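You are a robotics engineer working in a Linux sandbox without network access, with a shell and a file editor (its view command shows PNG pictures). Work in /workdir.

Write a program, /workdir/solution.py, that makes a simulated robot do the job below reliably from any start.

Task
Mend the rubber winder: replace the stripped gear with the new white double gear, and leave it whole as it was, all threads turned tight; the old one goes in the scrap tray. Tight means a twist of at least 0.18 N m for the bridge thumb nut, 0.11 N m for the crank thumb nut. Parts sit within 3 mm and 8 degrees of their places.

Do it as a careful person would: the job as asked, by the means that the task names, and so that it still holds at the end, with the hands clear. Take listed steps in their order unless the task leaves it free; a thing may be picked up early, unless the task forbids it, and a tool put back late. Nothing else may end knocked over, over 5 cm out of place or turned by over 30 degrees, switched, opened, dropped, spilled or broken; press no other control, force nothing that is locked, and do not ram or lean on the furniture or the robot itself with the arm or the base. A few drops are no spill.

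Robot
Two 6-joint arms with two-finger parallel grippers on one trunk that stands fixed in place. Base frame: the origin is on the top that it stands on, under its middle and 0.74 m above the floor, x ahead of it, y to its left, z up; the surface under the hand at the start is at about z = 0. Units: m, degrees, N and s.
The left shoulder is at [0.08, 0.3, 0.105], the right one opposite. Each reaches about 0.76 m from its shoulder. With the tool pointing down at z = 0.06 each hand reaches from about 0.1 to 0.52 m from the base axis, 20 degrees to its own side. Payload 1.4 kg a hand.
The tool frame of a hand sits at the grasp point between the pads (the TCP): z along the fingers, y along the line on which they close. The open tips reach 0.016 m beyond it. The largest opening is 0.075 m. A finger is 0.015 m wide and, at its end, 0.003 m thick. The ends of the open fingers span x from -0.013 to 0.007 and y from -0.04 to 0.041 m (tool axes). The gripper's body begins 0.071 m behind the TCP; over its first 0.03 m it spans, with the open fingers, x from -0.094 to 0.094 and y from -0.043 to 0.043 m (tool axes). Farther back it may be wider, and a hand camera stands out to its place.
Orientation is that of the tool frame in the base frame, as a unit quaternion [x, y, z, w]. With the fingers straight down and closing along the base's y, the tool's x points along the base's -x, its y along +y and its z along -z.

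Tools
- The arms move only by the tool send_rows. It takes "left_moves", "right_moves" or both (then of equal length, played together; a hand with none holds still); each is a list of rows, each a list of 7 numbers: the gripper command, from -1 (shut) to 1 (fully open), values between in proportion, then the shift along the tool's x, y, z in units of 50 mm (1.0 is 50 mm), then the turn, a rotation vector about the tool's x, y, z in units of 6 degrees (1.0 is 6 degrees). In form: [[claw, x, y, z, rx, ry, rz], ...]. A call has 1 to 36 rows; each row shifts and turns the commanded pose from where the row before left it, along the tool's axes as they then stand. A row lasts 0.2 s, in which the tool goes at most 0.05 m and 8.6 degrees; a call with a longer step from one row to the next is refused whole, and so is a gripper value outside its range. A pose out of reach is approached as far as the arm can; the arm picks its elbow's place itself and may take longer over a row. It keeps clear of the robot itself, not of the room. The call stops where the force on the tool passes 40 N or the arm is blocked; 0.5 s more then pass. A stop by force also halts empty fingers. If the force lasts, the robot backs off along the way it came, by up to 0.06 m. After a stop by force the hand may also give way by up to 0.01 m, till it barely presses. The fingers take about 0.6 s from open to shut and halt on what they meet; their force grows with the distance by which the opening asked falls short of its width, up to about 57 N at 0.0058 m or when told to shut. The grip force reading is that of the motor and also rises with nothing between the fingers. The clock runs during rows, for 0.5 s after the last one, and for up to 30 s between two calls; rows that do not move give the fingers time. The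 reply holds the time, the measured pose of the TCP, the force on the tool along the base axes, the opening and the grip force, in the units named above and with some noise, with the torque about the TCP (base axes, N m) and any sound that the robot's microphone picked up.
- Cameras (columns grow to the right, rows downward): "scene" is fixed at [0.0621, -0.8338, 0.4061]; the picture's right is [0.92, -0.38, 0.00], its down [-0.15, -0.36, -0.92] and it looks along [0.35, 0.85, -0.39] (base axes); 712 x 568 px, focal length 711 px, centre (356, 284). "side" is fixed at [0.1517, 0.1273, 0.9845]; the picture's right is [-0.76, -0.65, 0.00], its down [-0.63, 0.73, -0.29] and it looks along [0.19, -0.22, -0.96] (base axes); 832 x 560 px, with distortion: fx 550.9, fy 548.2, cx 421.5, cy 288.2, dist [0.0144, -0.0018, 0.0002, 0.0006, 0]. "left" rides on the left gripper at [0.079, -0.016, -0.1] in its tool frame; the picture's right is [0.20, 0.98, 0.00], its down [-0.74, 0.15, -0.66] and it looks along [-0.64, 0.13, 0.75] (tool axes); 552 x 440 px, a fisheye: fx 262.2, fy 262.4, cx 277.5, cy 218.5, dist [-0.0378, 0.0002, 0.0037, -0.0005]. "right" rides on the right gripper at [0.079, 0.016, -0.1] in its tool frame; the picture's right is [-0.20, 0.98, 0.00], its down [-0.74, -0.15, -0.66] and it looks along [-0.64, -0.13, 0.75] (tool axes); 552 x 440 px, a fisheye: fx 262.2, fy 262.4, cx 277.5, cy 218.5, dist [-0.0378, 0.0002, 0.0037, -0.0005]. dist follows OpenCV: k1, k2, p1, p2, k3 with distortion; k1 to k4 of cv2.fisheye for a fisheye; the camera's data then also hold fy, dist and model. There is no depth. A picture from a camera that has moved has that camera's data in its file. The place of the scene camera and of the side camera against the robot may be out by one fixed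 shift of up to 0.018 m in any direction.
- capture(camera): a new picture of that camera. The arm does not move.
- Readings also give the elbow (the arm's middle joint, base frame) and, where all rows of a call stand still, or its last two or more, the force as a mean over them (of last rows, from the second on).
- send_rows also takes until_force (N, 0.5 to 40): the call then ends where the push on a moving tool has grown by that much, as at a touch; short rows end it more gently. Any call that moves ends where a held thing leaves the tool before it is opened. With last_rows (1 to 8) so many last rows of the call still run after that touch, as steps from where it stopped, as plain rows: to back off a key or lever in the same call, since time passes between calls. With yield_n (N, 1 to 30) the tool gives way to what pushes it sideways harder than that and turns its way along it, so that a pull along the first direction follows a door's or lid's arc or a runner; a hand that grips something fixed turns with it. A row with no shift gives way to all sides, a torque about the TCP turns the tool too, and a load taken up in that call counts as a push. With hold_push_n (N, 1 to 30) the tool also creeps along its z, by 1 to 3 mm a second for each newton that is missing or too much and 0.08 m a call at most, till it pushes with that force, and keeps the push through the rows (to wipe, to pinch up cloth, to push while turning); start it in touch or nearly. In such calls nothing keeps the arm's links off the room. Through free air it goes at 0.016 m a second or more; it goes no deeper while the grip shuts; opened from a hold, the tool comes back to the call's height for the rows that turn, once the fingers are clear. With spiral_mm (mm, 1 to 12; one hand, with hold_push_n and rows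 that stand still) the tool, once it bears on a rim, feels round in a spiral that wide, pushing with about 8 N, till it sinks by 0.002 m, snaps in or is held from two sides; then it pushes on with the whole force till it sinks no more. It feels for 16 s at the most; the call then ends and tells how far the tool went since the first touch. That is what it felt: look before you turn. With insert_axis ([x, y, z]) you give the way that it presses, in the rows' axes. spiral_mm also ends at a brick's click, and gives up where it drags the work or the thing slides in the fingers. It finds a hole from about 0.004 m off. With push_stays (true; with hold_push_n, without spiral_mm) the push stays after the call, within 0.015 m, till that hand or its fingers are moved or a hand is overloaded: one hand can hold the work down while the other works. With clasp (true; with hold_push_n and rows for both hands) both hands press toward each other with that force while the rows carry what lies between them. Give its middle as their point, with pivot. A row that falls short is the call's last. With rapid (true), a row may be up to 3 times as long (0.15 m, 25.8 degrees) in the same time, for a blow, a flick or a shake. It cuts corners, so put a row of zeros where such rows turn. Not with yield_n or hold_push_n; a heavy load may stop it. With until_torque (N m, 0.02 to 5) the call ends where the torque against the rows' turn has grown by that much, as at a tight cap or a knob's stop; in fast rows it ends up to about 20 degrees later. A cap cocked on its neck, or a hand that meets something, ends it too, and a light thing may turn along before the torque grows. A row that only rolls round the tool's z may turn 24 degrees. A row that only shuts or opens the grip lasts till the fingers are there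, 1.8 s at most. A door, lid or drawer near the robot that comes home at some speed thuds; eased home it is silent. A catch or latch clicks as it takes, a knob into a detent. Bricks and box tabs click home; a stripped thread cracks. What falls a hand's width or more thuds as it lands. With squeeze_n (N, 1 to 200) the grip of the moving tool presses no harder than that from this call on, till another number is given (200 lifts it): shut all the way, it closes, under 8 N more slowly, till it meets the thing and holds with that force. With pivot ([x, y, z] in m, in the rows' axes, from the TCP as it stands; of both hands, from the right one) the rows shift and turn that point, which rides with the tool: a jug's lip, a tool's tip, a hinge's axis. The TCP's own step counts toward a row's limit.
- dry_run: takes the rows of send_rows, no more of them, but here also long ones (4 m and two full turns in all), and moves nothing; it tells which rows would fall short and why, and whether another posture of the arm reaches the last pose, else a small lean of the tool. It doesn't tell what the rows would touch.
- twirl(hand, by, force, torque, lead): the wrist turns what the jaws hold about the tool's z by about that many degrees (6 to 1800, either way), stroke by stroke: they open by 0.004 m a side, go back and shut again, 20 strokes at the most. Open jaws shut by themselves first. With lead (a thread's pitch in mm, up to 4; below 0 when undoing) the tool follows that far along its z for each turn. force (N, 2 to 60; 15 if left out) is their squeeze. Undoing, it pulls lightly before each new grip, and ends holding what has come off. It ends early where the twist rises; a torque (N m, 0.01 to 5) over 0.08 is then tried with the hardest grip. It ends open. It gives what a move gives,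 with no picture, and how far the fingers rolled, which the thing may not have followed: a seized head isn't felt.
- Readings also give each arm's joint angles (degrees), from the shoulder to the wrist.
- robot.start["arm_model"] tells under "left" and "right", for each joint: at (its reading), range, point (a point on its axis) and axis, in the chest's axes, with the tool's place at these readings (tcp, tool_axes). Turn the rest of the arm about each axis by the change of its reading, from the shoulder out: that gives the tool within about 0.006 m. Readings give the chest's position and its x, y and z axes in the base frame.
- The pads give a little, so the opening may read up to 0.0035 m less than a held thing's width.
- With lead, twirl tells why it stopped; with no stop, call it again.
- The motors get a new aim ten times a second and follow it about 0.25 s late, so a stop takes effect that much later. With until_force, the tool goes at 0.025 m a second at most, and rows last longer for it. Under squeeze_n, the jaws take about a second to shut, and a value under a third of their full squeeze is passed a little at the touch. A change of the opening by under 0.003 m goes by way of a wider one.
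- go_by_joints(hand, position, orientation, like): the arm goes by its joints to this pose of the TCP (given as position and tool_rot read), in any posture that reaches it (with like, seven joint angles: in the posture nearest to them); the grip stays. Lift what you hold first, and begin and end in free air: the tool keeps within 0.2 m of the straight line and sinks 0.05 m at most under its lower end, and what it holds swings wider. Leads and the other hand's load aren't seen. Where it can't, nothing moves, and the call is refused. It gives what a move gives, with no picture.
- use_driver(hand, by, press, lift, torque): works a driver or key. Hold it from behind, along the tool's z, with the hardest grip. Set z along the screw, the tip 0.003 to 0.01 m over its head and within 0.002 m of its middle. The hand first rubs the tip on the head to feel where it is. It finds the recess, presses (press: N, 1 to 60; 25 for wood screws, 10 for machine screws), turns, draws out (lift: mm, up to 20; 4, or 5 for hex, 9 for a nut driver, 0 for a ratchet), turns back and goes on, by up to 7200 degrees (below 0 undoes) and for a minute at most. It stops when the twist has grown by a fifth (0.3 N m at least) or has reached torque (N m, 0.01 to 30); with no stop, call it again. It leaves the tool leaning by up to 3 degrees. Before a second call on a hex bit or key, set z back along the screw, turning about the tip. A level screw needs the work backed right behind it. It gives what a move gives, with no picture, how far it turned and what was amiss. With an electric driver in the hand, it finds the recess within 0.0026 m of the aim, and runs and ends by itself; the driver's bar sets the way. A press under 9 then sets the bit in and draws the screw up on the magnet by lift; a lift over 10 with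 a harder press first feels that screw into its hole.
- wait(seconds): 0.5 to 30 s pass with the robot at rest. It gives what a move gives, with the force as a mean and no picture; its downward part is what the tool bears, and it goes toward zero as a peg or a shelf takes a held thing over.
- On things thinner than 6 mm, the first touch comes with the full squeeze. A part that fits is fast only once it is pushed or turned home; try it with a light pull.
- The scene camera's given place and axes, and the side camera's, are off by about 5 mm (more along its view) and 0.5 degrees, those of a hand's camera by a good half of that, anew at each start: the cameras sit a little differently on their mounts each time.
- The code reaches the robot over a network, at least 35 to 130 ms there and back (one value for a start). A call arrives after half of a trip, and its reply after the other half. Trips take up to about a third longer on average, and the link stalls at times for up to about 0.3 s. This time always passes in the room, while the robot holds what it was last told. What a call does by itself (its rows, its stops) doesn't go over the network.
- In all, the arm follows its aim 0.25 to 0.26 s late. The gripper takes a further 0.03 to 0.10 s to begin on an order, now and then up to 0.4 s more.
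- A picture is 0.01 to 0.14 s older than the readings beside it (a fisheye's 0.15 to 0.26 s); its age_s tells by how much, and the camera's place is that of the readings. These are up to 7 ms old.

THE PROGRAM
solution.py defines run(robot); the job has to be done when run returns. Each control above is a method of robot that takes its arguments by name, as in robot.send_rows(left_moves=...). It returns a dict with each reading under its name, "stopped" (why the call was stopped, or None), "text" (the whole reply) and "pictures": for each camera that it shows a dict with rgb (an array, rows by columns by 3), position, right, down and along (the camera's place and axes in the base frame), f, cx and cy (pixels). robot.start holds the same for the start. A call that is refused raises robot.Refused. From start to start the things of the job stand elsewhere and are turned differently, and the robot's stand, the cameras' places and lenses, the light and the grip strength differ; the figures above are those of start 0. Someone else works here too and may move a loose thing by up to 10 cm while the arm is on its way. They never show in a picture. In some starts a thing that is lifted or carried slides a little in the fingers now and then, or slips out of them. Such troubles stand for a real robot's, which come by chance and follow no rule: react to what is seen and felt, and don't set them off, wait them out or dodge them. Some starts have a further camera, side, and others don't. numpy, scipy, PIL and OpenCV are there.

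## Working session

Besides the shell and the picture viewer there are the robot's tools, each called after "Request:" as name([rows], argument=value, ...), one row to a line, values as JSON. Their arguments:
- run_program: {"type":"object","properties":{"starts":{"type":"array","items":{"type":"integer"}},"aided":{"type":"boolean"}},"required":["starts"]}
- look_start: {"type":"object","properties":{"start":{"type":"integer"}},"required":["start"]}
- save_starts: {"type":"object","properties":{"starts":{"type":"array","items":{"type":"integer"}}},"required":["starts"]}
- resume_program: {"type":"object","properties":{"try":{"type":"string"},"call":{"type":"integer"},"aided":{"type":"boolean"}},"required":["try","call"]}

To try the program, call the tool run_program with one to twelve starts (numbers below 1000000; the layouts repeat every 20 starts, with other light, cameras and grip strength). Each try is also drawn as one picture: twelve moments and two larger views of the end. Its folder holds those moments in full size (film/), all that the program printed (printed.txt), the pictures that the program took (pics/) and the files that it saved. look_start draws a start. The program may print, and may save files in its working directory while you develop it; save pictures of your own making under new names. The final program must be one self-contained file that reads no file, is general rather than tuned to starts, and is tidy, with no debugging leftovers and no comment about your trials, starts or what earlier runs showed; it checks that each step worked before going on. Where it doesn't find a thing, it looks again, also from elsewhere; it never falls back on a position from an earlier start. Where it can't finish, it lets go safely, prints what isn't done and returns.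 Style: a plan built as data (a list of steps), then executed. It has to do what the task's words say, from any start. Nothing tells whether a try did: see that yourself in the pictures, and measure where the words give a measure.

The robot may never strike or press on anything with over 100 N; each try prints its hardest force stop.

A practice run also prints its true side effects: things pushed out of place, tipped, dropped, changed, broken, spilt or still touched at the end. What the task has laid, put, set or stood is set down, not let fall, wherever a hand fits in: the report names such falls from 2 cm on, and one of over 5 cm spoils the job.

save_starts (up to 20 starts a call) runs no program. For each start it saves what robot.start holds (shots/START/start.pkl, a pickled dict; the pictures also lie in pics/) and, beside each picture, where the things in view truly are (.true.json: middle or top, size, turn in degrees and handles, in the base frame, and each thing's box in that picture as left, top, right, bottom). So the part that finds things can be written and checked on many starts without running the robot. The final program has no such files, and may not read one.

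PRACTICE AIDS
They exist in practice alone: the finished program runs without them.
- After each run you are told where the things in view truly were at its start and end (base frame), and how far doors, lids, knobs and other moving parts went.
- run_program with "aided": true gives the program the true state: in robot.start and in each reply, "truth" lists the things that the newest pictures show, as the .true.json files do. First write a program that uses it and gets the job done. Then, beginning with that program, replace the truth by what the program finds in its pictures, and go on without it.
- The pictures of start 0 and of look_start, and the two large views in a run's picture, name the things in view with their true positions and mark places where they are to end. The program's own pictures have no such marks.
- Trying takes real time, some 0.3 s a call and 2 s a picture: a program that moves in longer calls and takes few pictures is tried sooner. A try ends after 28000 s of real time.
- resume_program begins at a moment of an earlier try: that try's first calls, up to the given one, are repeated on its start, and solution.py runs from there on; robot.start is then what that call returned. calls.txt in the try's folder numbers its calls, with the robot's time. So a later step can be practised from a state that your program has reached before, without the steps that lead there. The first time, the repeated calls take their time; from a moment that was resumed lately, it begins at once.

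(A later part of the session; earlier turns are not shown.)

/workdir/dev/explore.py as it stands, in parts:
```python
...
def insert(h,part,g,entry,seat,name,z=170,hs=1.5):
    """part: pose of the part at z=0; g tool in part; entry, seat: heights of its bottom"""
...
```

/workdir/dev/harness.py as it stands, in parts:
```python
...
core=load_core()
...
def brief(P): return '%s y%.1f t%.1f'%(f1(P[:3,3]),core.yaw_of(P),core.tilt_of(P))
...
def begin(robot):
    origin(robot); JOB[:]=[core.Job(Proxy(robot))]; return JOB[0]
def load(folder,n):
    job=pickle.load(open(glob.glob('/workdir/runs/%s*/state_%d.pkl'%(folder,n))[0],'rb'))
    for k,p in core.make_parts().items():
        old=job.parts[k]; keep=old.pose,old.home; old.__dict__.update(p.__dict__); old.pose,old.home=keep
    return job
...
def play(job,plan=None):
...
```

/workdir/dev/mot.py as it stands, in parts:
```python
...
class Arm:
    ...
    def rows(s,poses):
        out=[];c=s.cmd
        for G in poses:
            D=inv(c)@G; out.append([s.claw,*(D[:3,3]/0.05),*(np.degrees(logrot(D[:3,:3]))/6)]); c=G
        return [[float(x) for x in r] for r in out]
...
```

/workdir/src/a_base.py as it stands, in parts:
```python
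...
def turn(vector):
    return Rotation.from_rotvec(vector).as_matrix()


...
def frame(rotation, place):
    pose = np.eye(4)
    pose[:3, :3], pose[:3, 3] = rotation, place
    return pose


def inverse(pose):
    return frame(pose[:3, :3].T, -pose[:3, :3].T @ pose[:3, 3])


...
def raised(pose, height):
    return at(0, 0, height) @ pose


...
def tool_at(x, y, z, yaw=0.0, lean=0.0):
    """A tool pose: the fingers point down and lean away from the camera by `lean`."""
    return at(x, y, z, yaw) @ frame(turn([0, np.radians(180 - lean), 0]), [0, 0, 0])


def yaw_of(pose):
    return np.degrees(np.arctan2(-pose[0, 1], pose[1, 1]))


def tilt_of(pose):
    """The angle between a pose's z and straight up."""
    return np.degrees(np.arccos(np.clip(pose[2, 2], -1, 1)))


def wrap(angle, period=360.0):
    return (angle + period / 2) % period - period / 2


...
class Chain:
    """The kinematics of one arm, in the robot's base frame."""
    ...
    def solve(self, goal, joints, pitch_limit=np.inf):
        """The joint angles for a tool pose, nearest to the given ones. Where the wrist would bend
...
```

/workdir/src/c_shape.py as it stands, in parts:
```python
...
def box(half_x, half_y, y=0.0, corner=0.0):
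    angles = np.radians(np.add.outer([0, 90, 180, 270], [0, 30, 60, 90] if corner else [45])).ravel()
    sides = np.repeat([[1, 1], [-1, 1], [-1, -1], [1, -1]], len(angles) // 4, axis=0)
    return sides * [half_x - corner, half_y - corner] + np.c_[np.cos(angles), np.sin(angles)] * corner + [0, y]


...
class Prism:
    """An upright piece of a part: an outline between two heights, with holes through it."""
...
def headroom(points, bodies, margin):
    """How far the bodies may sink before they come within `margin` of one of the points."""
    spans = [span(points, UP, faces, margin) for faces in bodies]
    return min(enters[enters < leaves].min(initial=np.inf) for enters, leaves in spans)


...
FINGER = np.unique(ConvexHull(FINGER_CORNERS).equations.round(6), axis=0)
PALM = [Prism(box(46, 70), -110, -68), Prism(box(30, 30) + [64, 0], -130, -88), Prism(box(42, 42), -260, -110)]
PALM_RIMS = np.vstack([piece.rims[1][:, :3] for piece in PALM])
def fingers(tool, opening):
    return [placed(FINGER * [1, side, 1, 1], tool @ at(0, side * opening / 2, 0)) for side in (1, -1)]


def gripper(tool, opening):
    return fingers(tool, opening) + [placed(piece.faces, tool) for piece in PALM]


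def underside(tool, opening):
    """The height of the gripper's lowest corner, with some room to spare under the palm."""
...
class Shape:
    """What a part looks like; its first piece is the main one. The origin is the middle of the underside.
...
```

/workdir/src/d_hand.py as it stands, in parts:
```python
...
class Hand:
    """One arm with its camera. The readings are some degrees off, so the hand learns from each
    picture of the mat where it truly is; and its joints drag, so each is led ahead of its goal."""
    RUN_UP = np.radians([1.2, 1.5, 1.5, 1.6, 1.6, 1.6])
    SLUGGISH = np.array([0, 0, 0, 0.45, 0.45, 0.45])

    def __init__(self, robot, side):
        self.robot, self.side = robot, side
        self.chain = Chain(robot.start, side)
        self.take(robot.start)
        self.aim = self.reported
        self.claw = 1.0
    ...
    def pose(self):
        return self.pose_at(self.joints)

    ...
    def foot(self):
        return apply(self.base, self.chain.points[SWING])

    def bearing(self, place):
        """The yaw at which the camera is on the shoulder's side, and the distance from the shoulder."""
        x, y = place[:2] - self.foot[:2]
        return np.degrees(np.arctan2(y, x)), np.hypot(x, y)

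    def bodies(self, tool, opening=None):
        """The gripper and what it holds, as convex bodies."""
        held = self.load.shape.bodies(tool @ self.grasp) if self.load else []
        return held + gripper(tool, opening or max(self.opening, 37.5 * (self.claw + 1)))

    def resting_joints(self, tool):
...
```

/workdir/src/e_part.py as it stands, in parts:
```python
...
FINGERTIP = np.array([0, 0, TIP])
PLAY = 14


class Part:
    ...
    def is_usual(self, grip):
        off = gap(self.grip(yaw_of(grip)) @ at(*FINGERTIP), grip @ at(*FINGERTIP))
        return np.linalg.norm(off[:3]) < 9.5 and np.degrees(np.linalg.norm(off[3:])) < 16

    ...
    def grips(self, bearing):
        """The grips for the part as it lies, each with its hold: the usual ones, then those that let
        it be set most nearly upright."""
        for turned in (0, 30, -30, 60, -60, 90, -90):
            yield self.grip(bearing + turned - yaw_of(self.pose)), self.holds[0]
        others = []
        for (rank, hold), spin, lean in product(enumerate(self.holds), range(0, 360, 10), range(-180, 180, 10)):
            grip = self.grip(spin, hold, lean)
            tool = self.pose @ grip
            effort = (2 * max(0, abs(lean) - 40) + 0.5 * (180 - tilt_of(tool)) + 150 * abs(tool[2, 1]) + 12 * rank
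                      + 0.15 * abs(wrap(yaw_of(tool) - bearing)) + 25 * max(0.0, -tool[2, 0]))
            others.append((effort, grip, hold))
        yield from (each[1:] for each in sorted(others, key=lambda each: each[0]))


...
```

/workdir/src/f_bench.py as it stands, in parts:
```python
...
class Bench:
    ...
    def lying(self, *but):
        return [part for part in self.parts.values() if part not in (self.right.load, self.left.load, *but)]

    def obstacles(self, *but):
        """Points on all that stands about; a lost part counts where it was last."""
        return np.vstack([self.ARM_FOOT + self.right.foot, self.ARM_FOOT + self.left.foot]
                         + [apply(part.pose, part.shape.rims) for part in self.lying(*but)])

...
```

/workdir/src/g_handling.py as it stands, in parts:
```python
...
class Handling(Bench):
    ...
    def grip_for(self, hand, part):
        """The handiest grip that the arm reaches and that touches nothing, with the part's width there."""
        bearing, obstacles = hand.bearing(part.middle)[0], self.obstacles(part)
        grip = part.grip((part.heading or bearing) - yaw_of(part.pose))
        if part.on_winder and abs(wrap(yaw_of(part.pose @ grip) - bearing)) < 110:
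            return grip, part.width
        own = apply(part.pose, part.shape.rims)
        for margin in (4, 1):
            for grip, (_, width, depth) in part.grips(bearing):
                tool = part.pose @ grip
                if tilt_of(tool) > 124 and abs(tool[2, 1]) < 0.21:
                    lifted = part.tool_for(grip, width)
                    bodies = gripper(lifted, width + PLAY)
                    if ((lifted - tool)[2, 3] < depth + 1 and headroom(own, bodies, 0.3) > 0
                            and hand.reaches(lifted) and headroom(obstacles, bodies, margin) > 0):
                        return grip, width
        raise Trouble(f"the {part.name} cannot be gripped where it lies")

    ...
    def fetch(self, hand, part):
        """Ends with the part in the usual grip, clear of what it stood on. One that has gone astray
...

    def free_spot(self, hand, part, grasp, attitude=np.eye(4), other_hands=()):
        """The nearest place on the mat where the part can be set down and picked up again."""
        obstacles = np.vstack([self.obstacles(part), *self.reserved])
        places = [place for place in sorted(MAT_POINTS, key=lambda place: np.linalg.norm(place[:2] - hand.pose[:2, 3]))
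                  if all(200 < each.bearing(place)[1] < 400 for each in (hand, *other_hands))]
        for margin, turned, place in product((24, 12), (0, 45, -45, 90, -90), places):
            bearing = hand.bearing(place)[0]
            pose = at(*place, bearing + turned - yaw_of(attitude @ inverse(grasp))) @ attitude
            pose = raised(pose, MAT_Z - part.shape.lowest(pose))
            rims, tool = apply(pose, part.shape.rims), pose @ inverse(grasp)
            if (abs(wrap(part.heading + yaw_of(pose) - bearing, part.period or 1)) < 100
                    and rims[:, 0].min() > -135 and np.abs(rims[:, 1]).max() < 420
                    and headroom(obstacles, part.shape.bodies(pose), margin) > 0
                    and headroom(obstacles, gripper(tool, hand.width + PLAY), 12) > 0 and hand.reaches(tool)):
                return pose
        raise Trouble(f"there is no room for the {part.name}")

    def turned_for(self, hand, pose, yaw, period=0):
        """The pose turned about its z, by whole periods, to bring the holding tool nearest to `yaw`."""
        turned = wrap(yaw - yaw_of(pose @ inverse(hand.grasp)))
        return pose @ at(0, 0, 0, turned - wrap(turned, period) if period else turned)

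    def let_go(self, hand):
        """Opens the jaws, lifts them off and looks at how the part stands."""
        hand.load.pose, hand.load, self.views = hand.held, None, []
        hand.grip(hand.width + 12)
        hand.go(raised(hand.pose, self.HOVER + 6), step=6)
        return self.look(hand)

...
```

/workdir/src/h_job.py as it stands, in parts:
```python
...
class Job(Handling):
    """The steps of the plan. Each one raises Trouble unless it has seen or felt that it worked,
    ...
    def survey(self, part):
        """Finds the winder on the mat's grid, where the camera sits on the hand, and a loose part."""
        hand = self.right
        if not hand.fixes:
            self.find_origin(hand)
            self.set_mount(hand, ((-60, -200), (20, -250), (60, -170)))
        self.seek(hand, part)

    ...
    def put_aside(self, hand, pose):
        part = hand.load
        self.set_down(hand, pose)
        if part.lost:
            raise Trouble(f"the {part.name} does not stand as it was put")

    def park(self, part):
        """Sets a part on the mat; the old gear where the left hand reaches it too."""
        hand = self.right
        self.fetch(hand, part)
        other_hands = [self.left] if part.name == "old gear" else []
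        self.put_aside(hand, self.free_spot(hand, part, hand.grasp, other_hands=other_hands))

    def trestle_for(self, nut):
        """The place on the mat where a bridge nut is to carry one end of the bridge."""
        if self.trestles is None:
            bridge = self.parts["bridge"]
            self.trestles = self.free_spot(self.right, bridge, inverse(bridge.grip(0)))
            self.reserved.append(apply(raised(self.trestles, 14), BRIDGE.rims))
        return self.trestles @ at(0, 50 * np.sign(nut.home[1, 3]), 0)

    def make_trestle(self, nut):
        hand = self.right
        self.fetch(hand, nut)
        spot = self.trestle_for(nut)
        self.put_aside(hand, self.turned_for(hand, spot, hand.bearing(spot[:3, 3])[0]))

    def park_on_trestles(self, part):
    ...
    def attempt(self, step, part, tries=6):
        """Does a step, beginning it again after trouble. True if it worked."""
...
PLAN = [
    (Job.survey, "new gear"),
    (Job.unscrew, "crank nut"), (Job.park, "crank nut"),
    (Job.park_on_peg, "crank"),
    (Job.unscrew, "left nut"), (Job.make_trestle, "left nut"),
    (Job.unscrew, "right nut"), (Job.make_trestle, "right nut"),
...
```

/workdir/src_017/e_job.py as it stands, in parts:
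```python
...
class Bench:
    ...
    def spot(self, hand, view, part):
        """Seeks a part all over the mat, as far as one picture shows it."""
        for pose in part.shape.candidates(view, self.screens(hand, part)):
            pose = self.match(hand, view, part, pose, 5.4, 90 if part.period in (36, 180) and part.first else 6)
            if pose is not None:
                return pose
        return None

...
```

```bash
cd /workdir; cat > dev/mock.py <<'E'
"""logic smoke test: ideal arm, belief = truth"""
from harness import *
import core
from core import *
import json
class Refused(Exception): pass
class Mock:
    Refused=Refused
    def __init__(s,n):
        s.start=pickle.load(open('/workdir/shots/%d/start.pkl'%n,'rb')); s.r={k:v for k,v in s.start.items() if k!='pictures'}; s.t=0; s.n=0; s.job=None
        T=[]
        for f in glob.glob('/workdir/shots/%d/pics/*.true.json'%n):
            t=json.load(open(f)); T+=t if isinstance(t,list) else t['things']
        s.T={t['name']:t for t in T if t.get('centre')}; s.minclear={}
    def send_rows(s,left_moves=None,right_moves=None,**kw):
        side='left' if left_moves else 'right'; rows=left_moves or right_moves; h=getattr(s.job,side)
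        assert len(rows)<=36
        P=h.reported; q=h.joints
        for r in rows:
            k=3 if kw.get('rapid') else 1
            assert np.linalg.norm(r[1:4])<=k and np.linalg.norm(r[4:])*6<=8.6*k,r
            P=P@frame(turn(np.radians(np.array(r[4:])*6)),np.array(r[1:4])*50); q=h.chain.solve(P,q)
            tool=h.base@P; ob=s.job.obstacles(*[p for p in s.job.lying() if np.linalg.norm(p.middle-h.base[:3,3]-P[:3,3])<30])
            if headroom(ob,gripper(tool,max(h.opening,(r[0]+1)*37.5)),0)<0: print('   COLLIDE',STEP[0],s.n,brief(tool))
        s.t+=0.2*len(rows)+0.65; s.n+=1
        j=np.zeros(7); j[Chain.JOINTS]=np.degrees(q)
        op=(rows[-1][0]+1)*37.5
        s.r.update({side+'_position':P[:3,3]/1e3,side+'_tool_rot':Rotation.from_matrix(P[:3,:3]).as_quat(),side+'_joint angles':j,side+'_opening':max(op,h.width-1.5)/1e3,side+'_wrist_torque':-0.4*P[:3,2],'stopped':None})
        return dict(s.r)
class V:
    placed=True
    def shows(s,p,b): return np.ones(len(p),bool)
def look(h):
    v=V(); v.pose=h.pose@h.mount; v.fingers=fingers(h.pose,h.opening); h.robot.n+=1; h.robot.t+=0.6
    if not h.fixes: h.fixes.append(0)
    return v
Hand.look=look; Hand.calibrate=lambda h:None
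core.fit_mount=lambda v,m,o:(m,1)
Shape.fit=lambda s,sights,pose,*a:(pose,np.ones(len(sights)))
Shape.coloured=lambda *a:1.0
def find_origin(job,h):
    c=h.robot.T['winder frame']['centre']; h.base=job.left.base=at(-c[0]*1e3,-c[1]*1e3,0); h.fixes.append(0); h.go(tool_at(*h.pose[:2,3],190))
Job.find_origin=find_origin
def sightings(job,v,part):
    t=job.right.robot.T['white double gear']; return [(1,np.array(t['centre'])*1e3+job.right.base[:3,3])]
Job.sightings=sightings
def locate(job,sights,part,guess):
    t=job.right.robot.T['white double gear']; return at(*guess[:2],9,t['yaw']+90)
Job.locate=locate
def mk(n):
    r=Mock(n); job=r.job=Job(r)
    for h in (job.left,job.right): h.drag*=0; h.SLUGGISH=h.SLUGGISH*0
    return job
if __name__=='__main__':
  for n in map(int,sys.argv[1:]):
    job=mk(n); out=[]; t0=time.process_time()
    for step,name in PLAN:
        STEP[0]=step.__name__+' '+name
        if not job.attempt(step,job.parts[name],1): print(n,'FAILED',STEP[0]); break
        if step.__name__ in('park','make_trestle','park_on_trestles','survey'): p=job.parts[name].pose; out.append('%s(%.0f,%.0f,y%.0f)'%(name,*p[:2,3],yaw_of(p)))
    print(n,job.right.foot[:2].round(),'t %.0f calls %d cpu %.0f'%(job.right.robot.t,job.right.robot.n,time.process_time()-t0),' '.join(out))
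E
cd dev; time python mock.py 0 2>&1 | tail -30
```

```text
   COLLIDE park_on_peg crank 61 [12.4 -31.5 145.7] y90.3 t159.9
   COLLIDE park_on_peg crank 61 [12.4 -31.5 145.7] y90.3 t159.9
   COLLIDE park_on_peg crank 70 [-30.3 165.8 41.1] y90.0 t163.4
   COLLIDE park_on_peg crank 70 [-30.8 165.3 37.1] y90.0 t163.8
   COLLIDE park_on_peg crank 70 [-30.8 165.3 37.1] y90.0 t163.8
   COLLIDE park_on_peg crank 72 [-30.3 165.7 33.5] y90.0 t163.4
   COLLIDE park_on_peg crank 72 [-29.9 166.1 30.0] y90.0 t163.0
   COLLIDE park_on_peg crank 72 [-29.9 166.1 30.0] y90.0 t163.0
   COLLIDE park_on_peg crank 74 [-29.9 166.1 30.0] y90.0 t163.0
   COLLIDE park_on_peg crank 74 [-29.9 166.1 30.0] y90.0 t163.0
   COLLIDE park_on_peg crank 74 [-29.9 166.1 30.0] y90.0 t163.0
   COLLIDE park_on_peg crank 75 [-29.9 166.1 35.5] y90.0 t163.0
   COLLIDE park_on_peg crank 75 [-29.9 166.1 41.0] y90.0 t163.0
Trouble: the right nut is not down and tight.
0 FAILED screw right nut
0 [-295. -130.] t 841 calls 372 cpu 36 new gear(-82,-235,y-99) crank nut(79,-130,y-19) left nut(128,-198,y-44) right nut(29,-182,y23) bridge(78,-190,y-99) spacer(-102,-1,y-36) drive gear(-82,-140,y-23) old gear(-101,129,y-19)
real	0m37.993s
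user	0m38.074s
sys	0m0.104s
```

```bash
cd /workdir/dev; python - <<'E'
s=open('mock.py').read()
s=s.replace("""            if headroom(ob,gripper(tool,max(h.opening,(r[0]+1)*37.5)),0)<0: print('   COLLIDE',STEP[0],s.n,brief(tool))
""","""            for i,b in enumerate(gripper(tool,max(h.opening,(r[0]+1)*37.5))):
                d=(ob@b[:,:3].T+b[:,3]).max(1)
                if d.min()<1.0 and (STEP[0],s.n) not in s.minclear: s.minclear[STEP[0],s.n]=1; print('   NEAR',STEP[0],s.n,brief(tool),'body',i,ob[d.argmin()],'%.1f'%d.min())
""")
s=s.replace("s.t+=0.2*len(rows)","s.t+=0.2*len(rows)")
s=s.replace("Shape.coloured=","Job.match_on_pin=lambda j,v,p,pose,*a:raised(pose,-1)\nShape.coloured=")
open('mock.py','w').write(s)
E
time python mock.py 0 2>&1 | tail -30
```

```text
   NEAR park_on_peg crank 61 [12.4 -31.5 145.7] y90.3 t159.9 body 0 [ -2.89 -30.57 132.  ] 0.1
   NEAR park_on_peg crank 70 [-30.3 165.8 41.1] y90.0 t163.4 body 3 [ -2.89  63.59 102.4 ] -0.2
   NEAR park_on_peg crank 72 [-30.3 165.7 33.5] y90.0 t163.4 body 3 [ -8.71  66.7  102.4 ] -6.4
   NEAR park_on_peg crank 74 [-29.9 166.1 30.0] y90.0 t163.0 body 3 [-10.82  69.27 102.4 ] -9.5
   NEAR park_on_peg crank 75 [-29.9 166.1 35.5] y90.0 t163.0 body 3 [ -6.    64.78 102.4 ] -5.6
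0 [-295. -130.] t 1226 calls 536 cpu 29 new gear(-82,-235,y-99) crank nut(79,-130,y-19) left nut(128,-198,y-44) right nut(29,-182,y23) bridge(78,-190,y-99) spacer(-102,-1,y-36) drive gear(-82,-140,y-23) old gear(-101,129,y-19)
real	0m30.565s
user	0m30.617s
sys	0m0.136s
```

```bash
cd /workdir; grep -n "crank\"" src_017/*.py | head -5; grep -n "PALM" src_017/*.py | head; ls runs/017_start14/ runs/017_start14/film | head -60 | tr '\n' ' '; python - <<'E'
import cv2
a=cv2.imread('/workdir/start0/pics/000_scene.png'); print(a.shape)
E
```

```text
src_017/e_job.py:33:             Part("crank", CRANK, at(0, -30, 89.7), 20, 9, 132, 111, heading=90, lean=17, period=360),
src_017/e_job.py:74:        self.parts["crank"].pose = self.parts["crank"].home @ nudge(np.radians([0, 0, 0, -2, 0, 0]))
src_017/c_shape.py:80:PALM = [Prism(box(46, 70), -110, -68).faces, Prism(box(30, 14, 16) + [64, 0], -130, -88).faces]
src_017/c_shape.py:88:    return fingers(tool, opening) + [placed(faces * [1, side, 1, 1], tool) for faces in PALM for side in (1, -1)]
runs/017_start14/: calls.txt core_used.py events.txt film film.png log.pkl pics printed.txt solution.py state_11.pkl state_123.pkl state_131.pkl state_188.pkl state_196.pkl state_217.pkl state_238.pkl state_253.pkl state_266.pkl state_293.pkl state_312.pkl state_353.pkl state_374.pkl state_396.pkl state_447.pkl state_469.pkl state_505.pkl state_52.pkl state_576.pkl state_61.pkl state_616.pkl state_657.pkl state_726.pkl state_85.pkl  runs/017_start14/film: 00_0s.png 01_47s.png 02_116s.png 03_175s.png 04_252s.png 05_358s.png 06_562s.png 07_773s.png 08_956s.png 09_1122s.png 10_1383s.png 11_1583s.png (568, 712, 3)
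```

View /workdir/runs/017_start14/film.png

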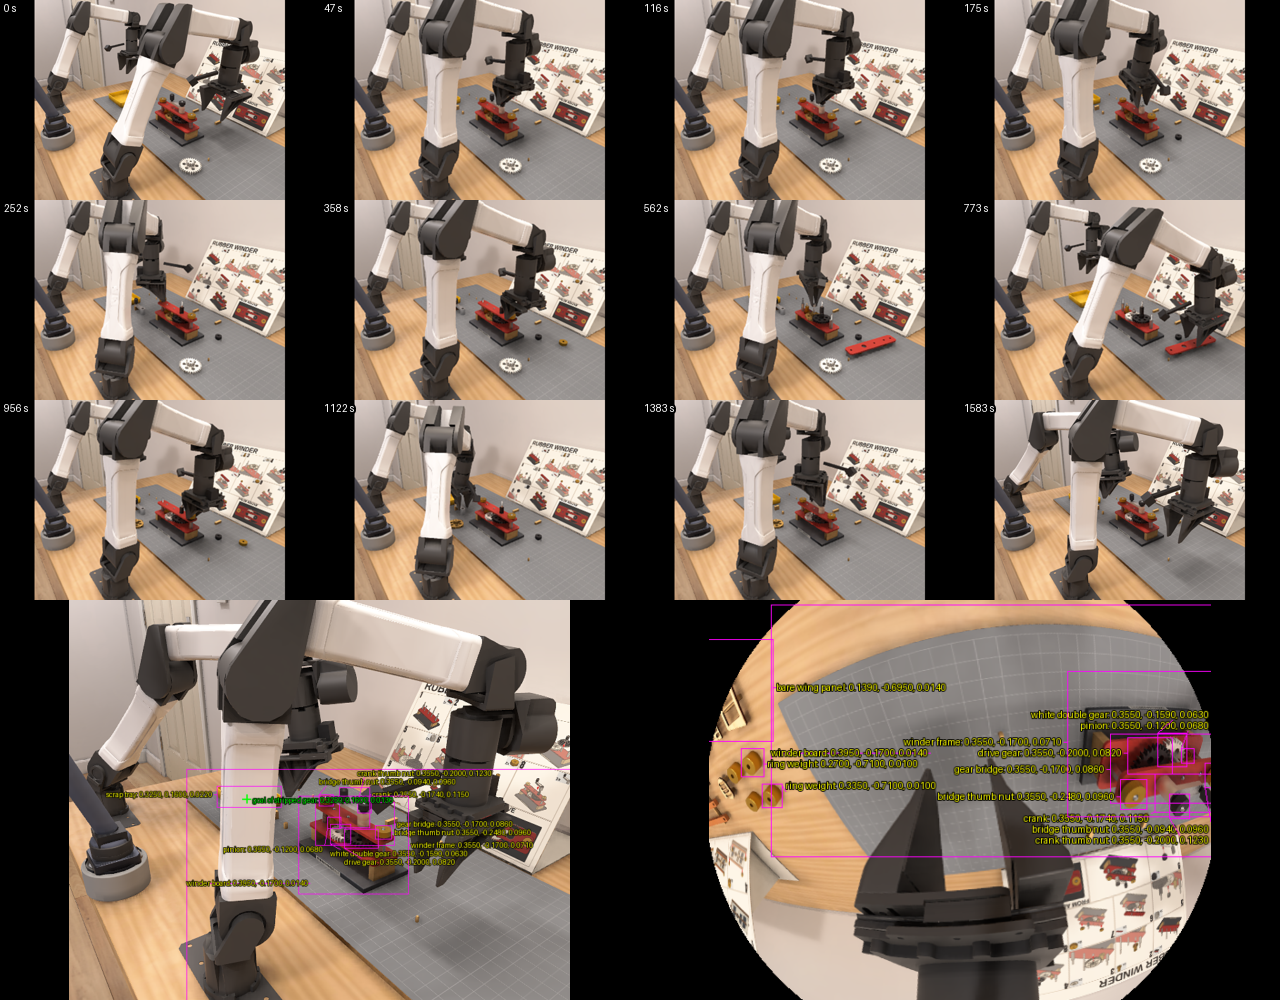

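```bash
cd /workdir; python - <<'E'
import re
def sub(f,a,b,n=1):
    s=open('src/'+f).read(); assert s.count(a)>=1,(f,a); open('src/'+f,'w').write(s.replace(a,b))
sub('c_shape.py',"Prism(box(30, 30) + [64, 0], -130, -88)","Prism(box(30, 16) + [64, 16], -130, -88)")
sub('c_shape.py','''def gripper(tool, opening):
    return fingers(tool, opening) + [placed(piece.faces, tool) for piece in PALM]


''','')
sub('d_hand.py','''    def bodies(self, tool, opening=None):
        """The gripper and what it holds, as convex bodies."""
        held = self.load.shape.bodies(tool @ self.grasp) if self.load else []
        return held + gripper(tool, opening or max(self.opening, 37.5 * (self.claw + 1)))
''','''    def gripper(self, tool, opening):
        mirror = [1, np.sign(self.mount[1, 3]), 1, 1]
        return fingers(tool, opening) + [placed(piece.faces * mirror, tool) for piece in PALM]

    def bodies(self, tool):
        """The gripper and what it holds, as convex bodies."""
        held = self.load.shape.bodies(tool @ self.grasp) if self.load else []
        return held + self.gripper(tool, max(self.opening, 37.5 * (self.claw + 1)))
''')
sub('d_hand.py',"[1.2, 1.5, 1.5, 1.6, 1.6, 1.6]","[1.2, 2.1, 1.5, 1.6, 1.6, 1.6]")
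sub('g_handling.py',"= gripper(","= hand.gripper(")
sub('g_handling.py',", gripper(",", hand.gripper(")
sub('h_job.py',", gripper(",", hand.gripper(")
E
grep -n "gripper(" src/*.py; cd dev; sed -i 's/enumerate(gripper(/enumerate(h.gripper(/' mock.py
python - <<'E'
s=open('mock.py').read()
s=s.replace("def mk(n):","""gf=Job.grip_for
def grip_for(job,h,part):
    g,w=gf(job,h,part); t=part.pose@g
    if not part.is_usual(g) or abs(wrap(yaw_of(t)-h.bearing(part.middle)[0]))>20 and not part.on_winder: print('   grip',part.name,'rel yaw %.0f lean %.0f usual %s'%(wrap(yaw_of(t)-h.bearing(part.middle)[0]),180-tilt_of(t),part.is_usual(g)))
    return g,w
Job.grip_for=grip_for
def mk(n):""")
open('mock.py','w').write(s)
E
(python mock.py 0 1 2 > /tmp/a.txt 2>&1 &  python mock.py 4 9 15 > /tmp/b.txt 2>&1; wait); cat /tmp/a.txt /tmp/b.txt
```

```text
src/d_hand.py:54:    def gripper(self, tool, opening):
src/d_hand.py:61:        return held + self.gripper(tool, max(self.opening, 37.5 * (self.claw + 1)))
src/g_handling.py:24:                    bodies = hand.gripper(lifted, width + PLAY)
src/g_handling.py:123:                    and headroom(obstacles, hand.gripper(tool, hand.width + PLAY), 12) > 0 and hand.reaches(tool)):
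src/h_job.py:153:        runs = ndimage.label([headroom(obstacles, hand.gripper(at(*nut.home[:3, 3]) @ nut.grip(yaw), nut.width + 11), 2) > 0
   NEAR park_on_peg crank 61 [12.0 -31.6 148.9] y90.3 t159.5 body 0 [ -2.89 -30.57 132.  ] -0.1
   grip crank rel yaw 39 lean 17 usual True
0 [-295. -130.] t 1209 calls 523 cpu 32 new gear(-82,-235,y-99) crank nut(79,-130,y-19) left nut(128,-198,y-44) right nut(29,-182,y23) bridge(78,-190,y-99) spacer(-102,-1,y-36) drive gear(-82,-140,y-23) old gear(-101,129,y-19)
   NEAR park_on_peg crank 61 [11.6 -29.6 150.6] y90.4 t158.6 body 0 [ -2.89 -30.57 132.  ] 0.7
   grip spacer rel yaw 30 lean 6 usual True
   grip crank rel yaw 32 lean 17 usual True
1 [-295. -230.] t 1198 calls 533 cpu 34 new gear(-27,-254,y36) crank nut(-121,-31,y15) left nut(128,-151,y-35) right nut(30,-169,y33) bridge(78,-160,y-79) spacer(-101,9,y-19) drive gear(-102,-121,y9) old gear(-101,59,y-16)
   NEAR park_on_peg crank 62 [11.3 -30.1 147.3] y90.3 t158.8 body 0 [ -2.89 -30.57 132.  ] 0.7
   NEAR make_trestle right nut 180 [43.0 -138.6 38.2] y-1.7 t177.8 body 2 [ -2.89 -78.57 105.  ] -0.8
   NEAR make_trestle right nut 181 [38.8 -138.5 23.1] y-1.7 t179.0 body 2 [  2.89 -77.43 105.  ] -6.8
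   NEAR make_trestle right nut 182 [38.8 -138.5 28.6] y-1.7 t179.0 body 2 [  2.89 -77.43 105.  ] -6.9
   grip right nut rel yaw -30 lean 0 usual True
   grip crank rel yaw 34 lean 17 usual True
2 [-245. -130.] t 1206 calls 521 cpu 43 new gear(-2,-211,y34) crank nut(109,-70,y-13) left nut(139,-141,y-42) right nut(39,-138,y29) bridge(88,-140,y-92) spacer(-102,8,y-26) drive gear(-101,119,y40) old gear(-100,209,y-5)
   NEAR park_on_peg crank 62 [11.3 -30.1 147.3] y90.3 t158.8 body 0 [ -2.89 -30.57 132.  ] 0.7
   NEAR make_trestle right nut 180 [43.0 -138.5 38.2] y-1.7 t177.8 body 2 [ -2.89 -78.57 105.  ] -0.8
   NEAR make_trestle right nut 181 [38.8 -138.4 23.1] y-1.7 t179.0 body 2 [  2.89 -77.43 105.  ] -6.8
   NEAR make_trestle right nut 182 [38.8 -138.4 28.6] y-1.7 t179.0 body 2 [  2.89 -77.43 105.  ] -6.9
   grip new gear rel yaw -30 lean 0 usual True
   grip right nut rel yaw -30 lean 0 usual True
   grip crank rel yaw 34 lean 17 usual True
4 [-245. -130.] t 1210 calls 522 cpu 33 new gear(-108,-87,y-133) crank nut(109,-70,y-13) left nut(139,-141,y-42) right nut(39,-138,y29) bridge(88,-140,y-92) spacer(-102,8,y-26) drive gear(-101,119,y40) old gear(-100,209,y-5)
   NEAR park_on_peg crank 62 [12.1 -33.1 148.3] y90.3 t160.4 body 0 [ -2.89 -30.57 132.  ] -0.2
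   grip crank rel yaw 44 lean 17 usual True
9 [-295.  -80.] t 1221 calls 521 cpu 37 new gear(-29,-157,y159) crank nut(69,-140,y-19) left nut(-9,-267,y-61) right nut(-93,-212,y4) bridge(-52,-239,y-123) spacer(89,10,y-57) drive gear(-101,119,y26) old gear(-101,209,y-16)
Trouble: there is no room for the old gear.
15 FAILED park old gear
15 [-245. -230.] t 564 calls 238 cpu 28 new gear(2,-249,y-78) crank nut(-121,-32,y19) left nut(157,-117,y-36) right nut(61,-144,y36) bridge(108,-131,y-74) spacer(-101,9,y-11) drive gear(-100,119,y48)
```

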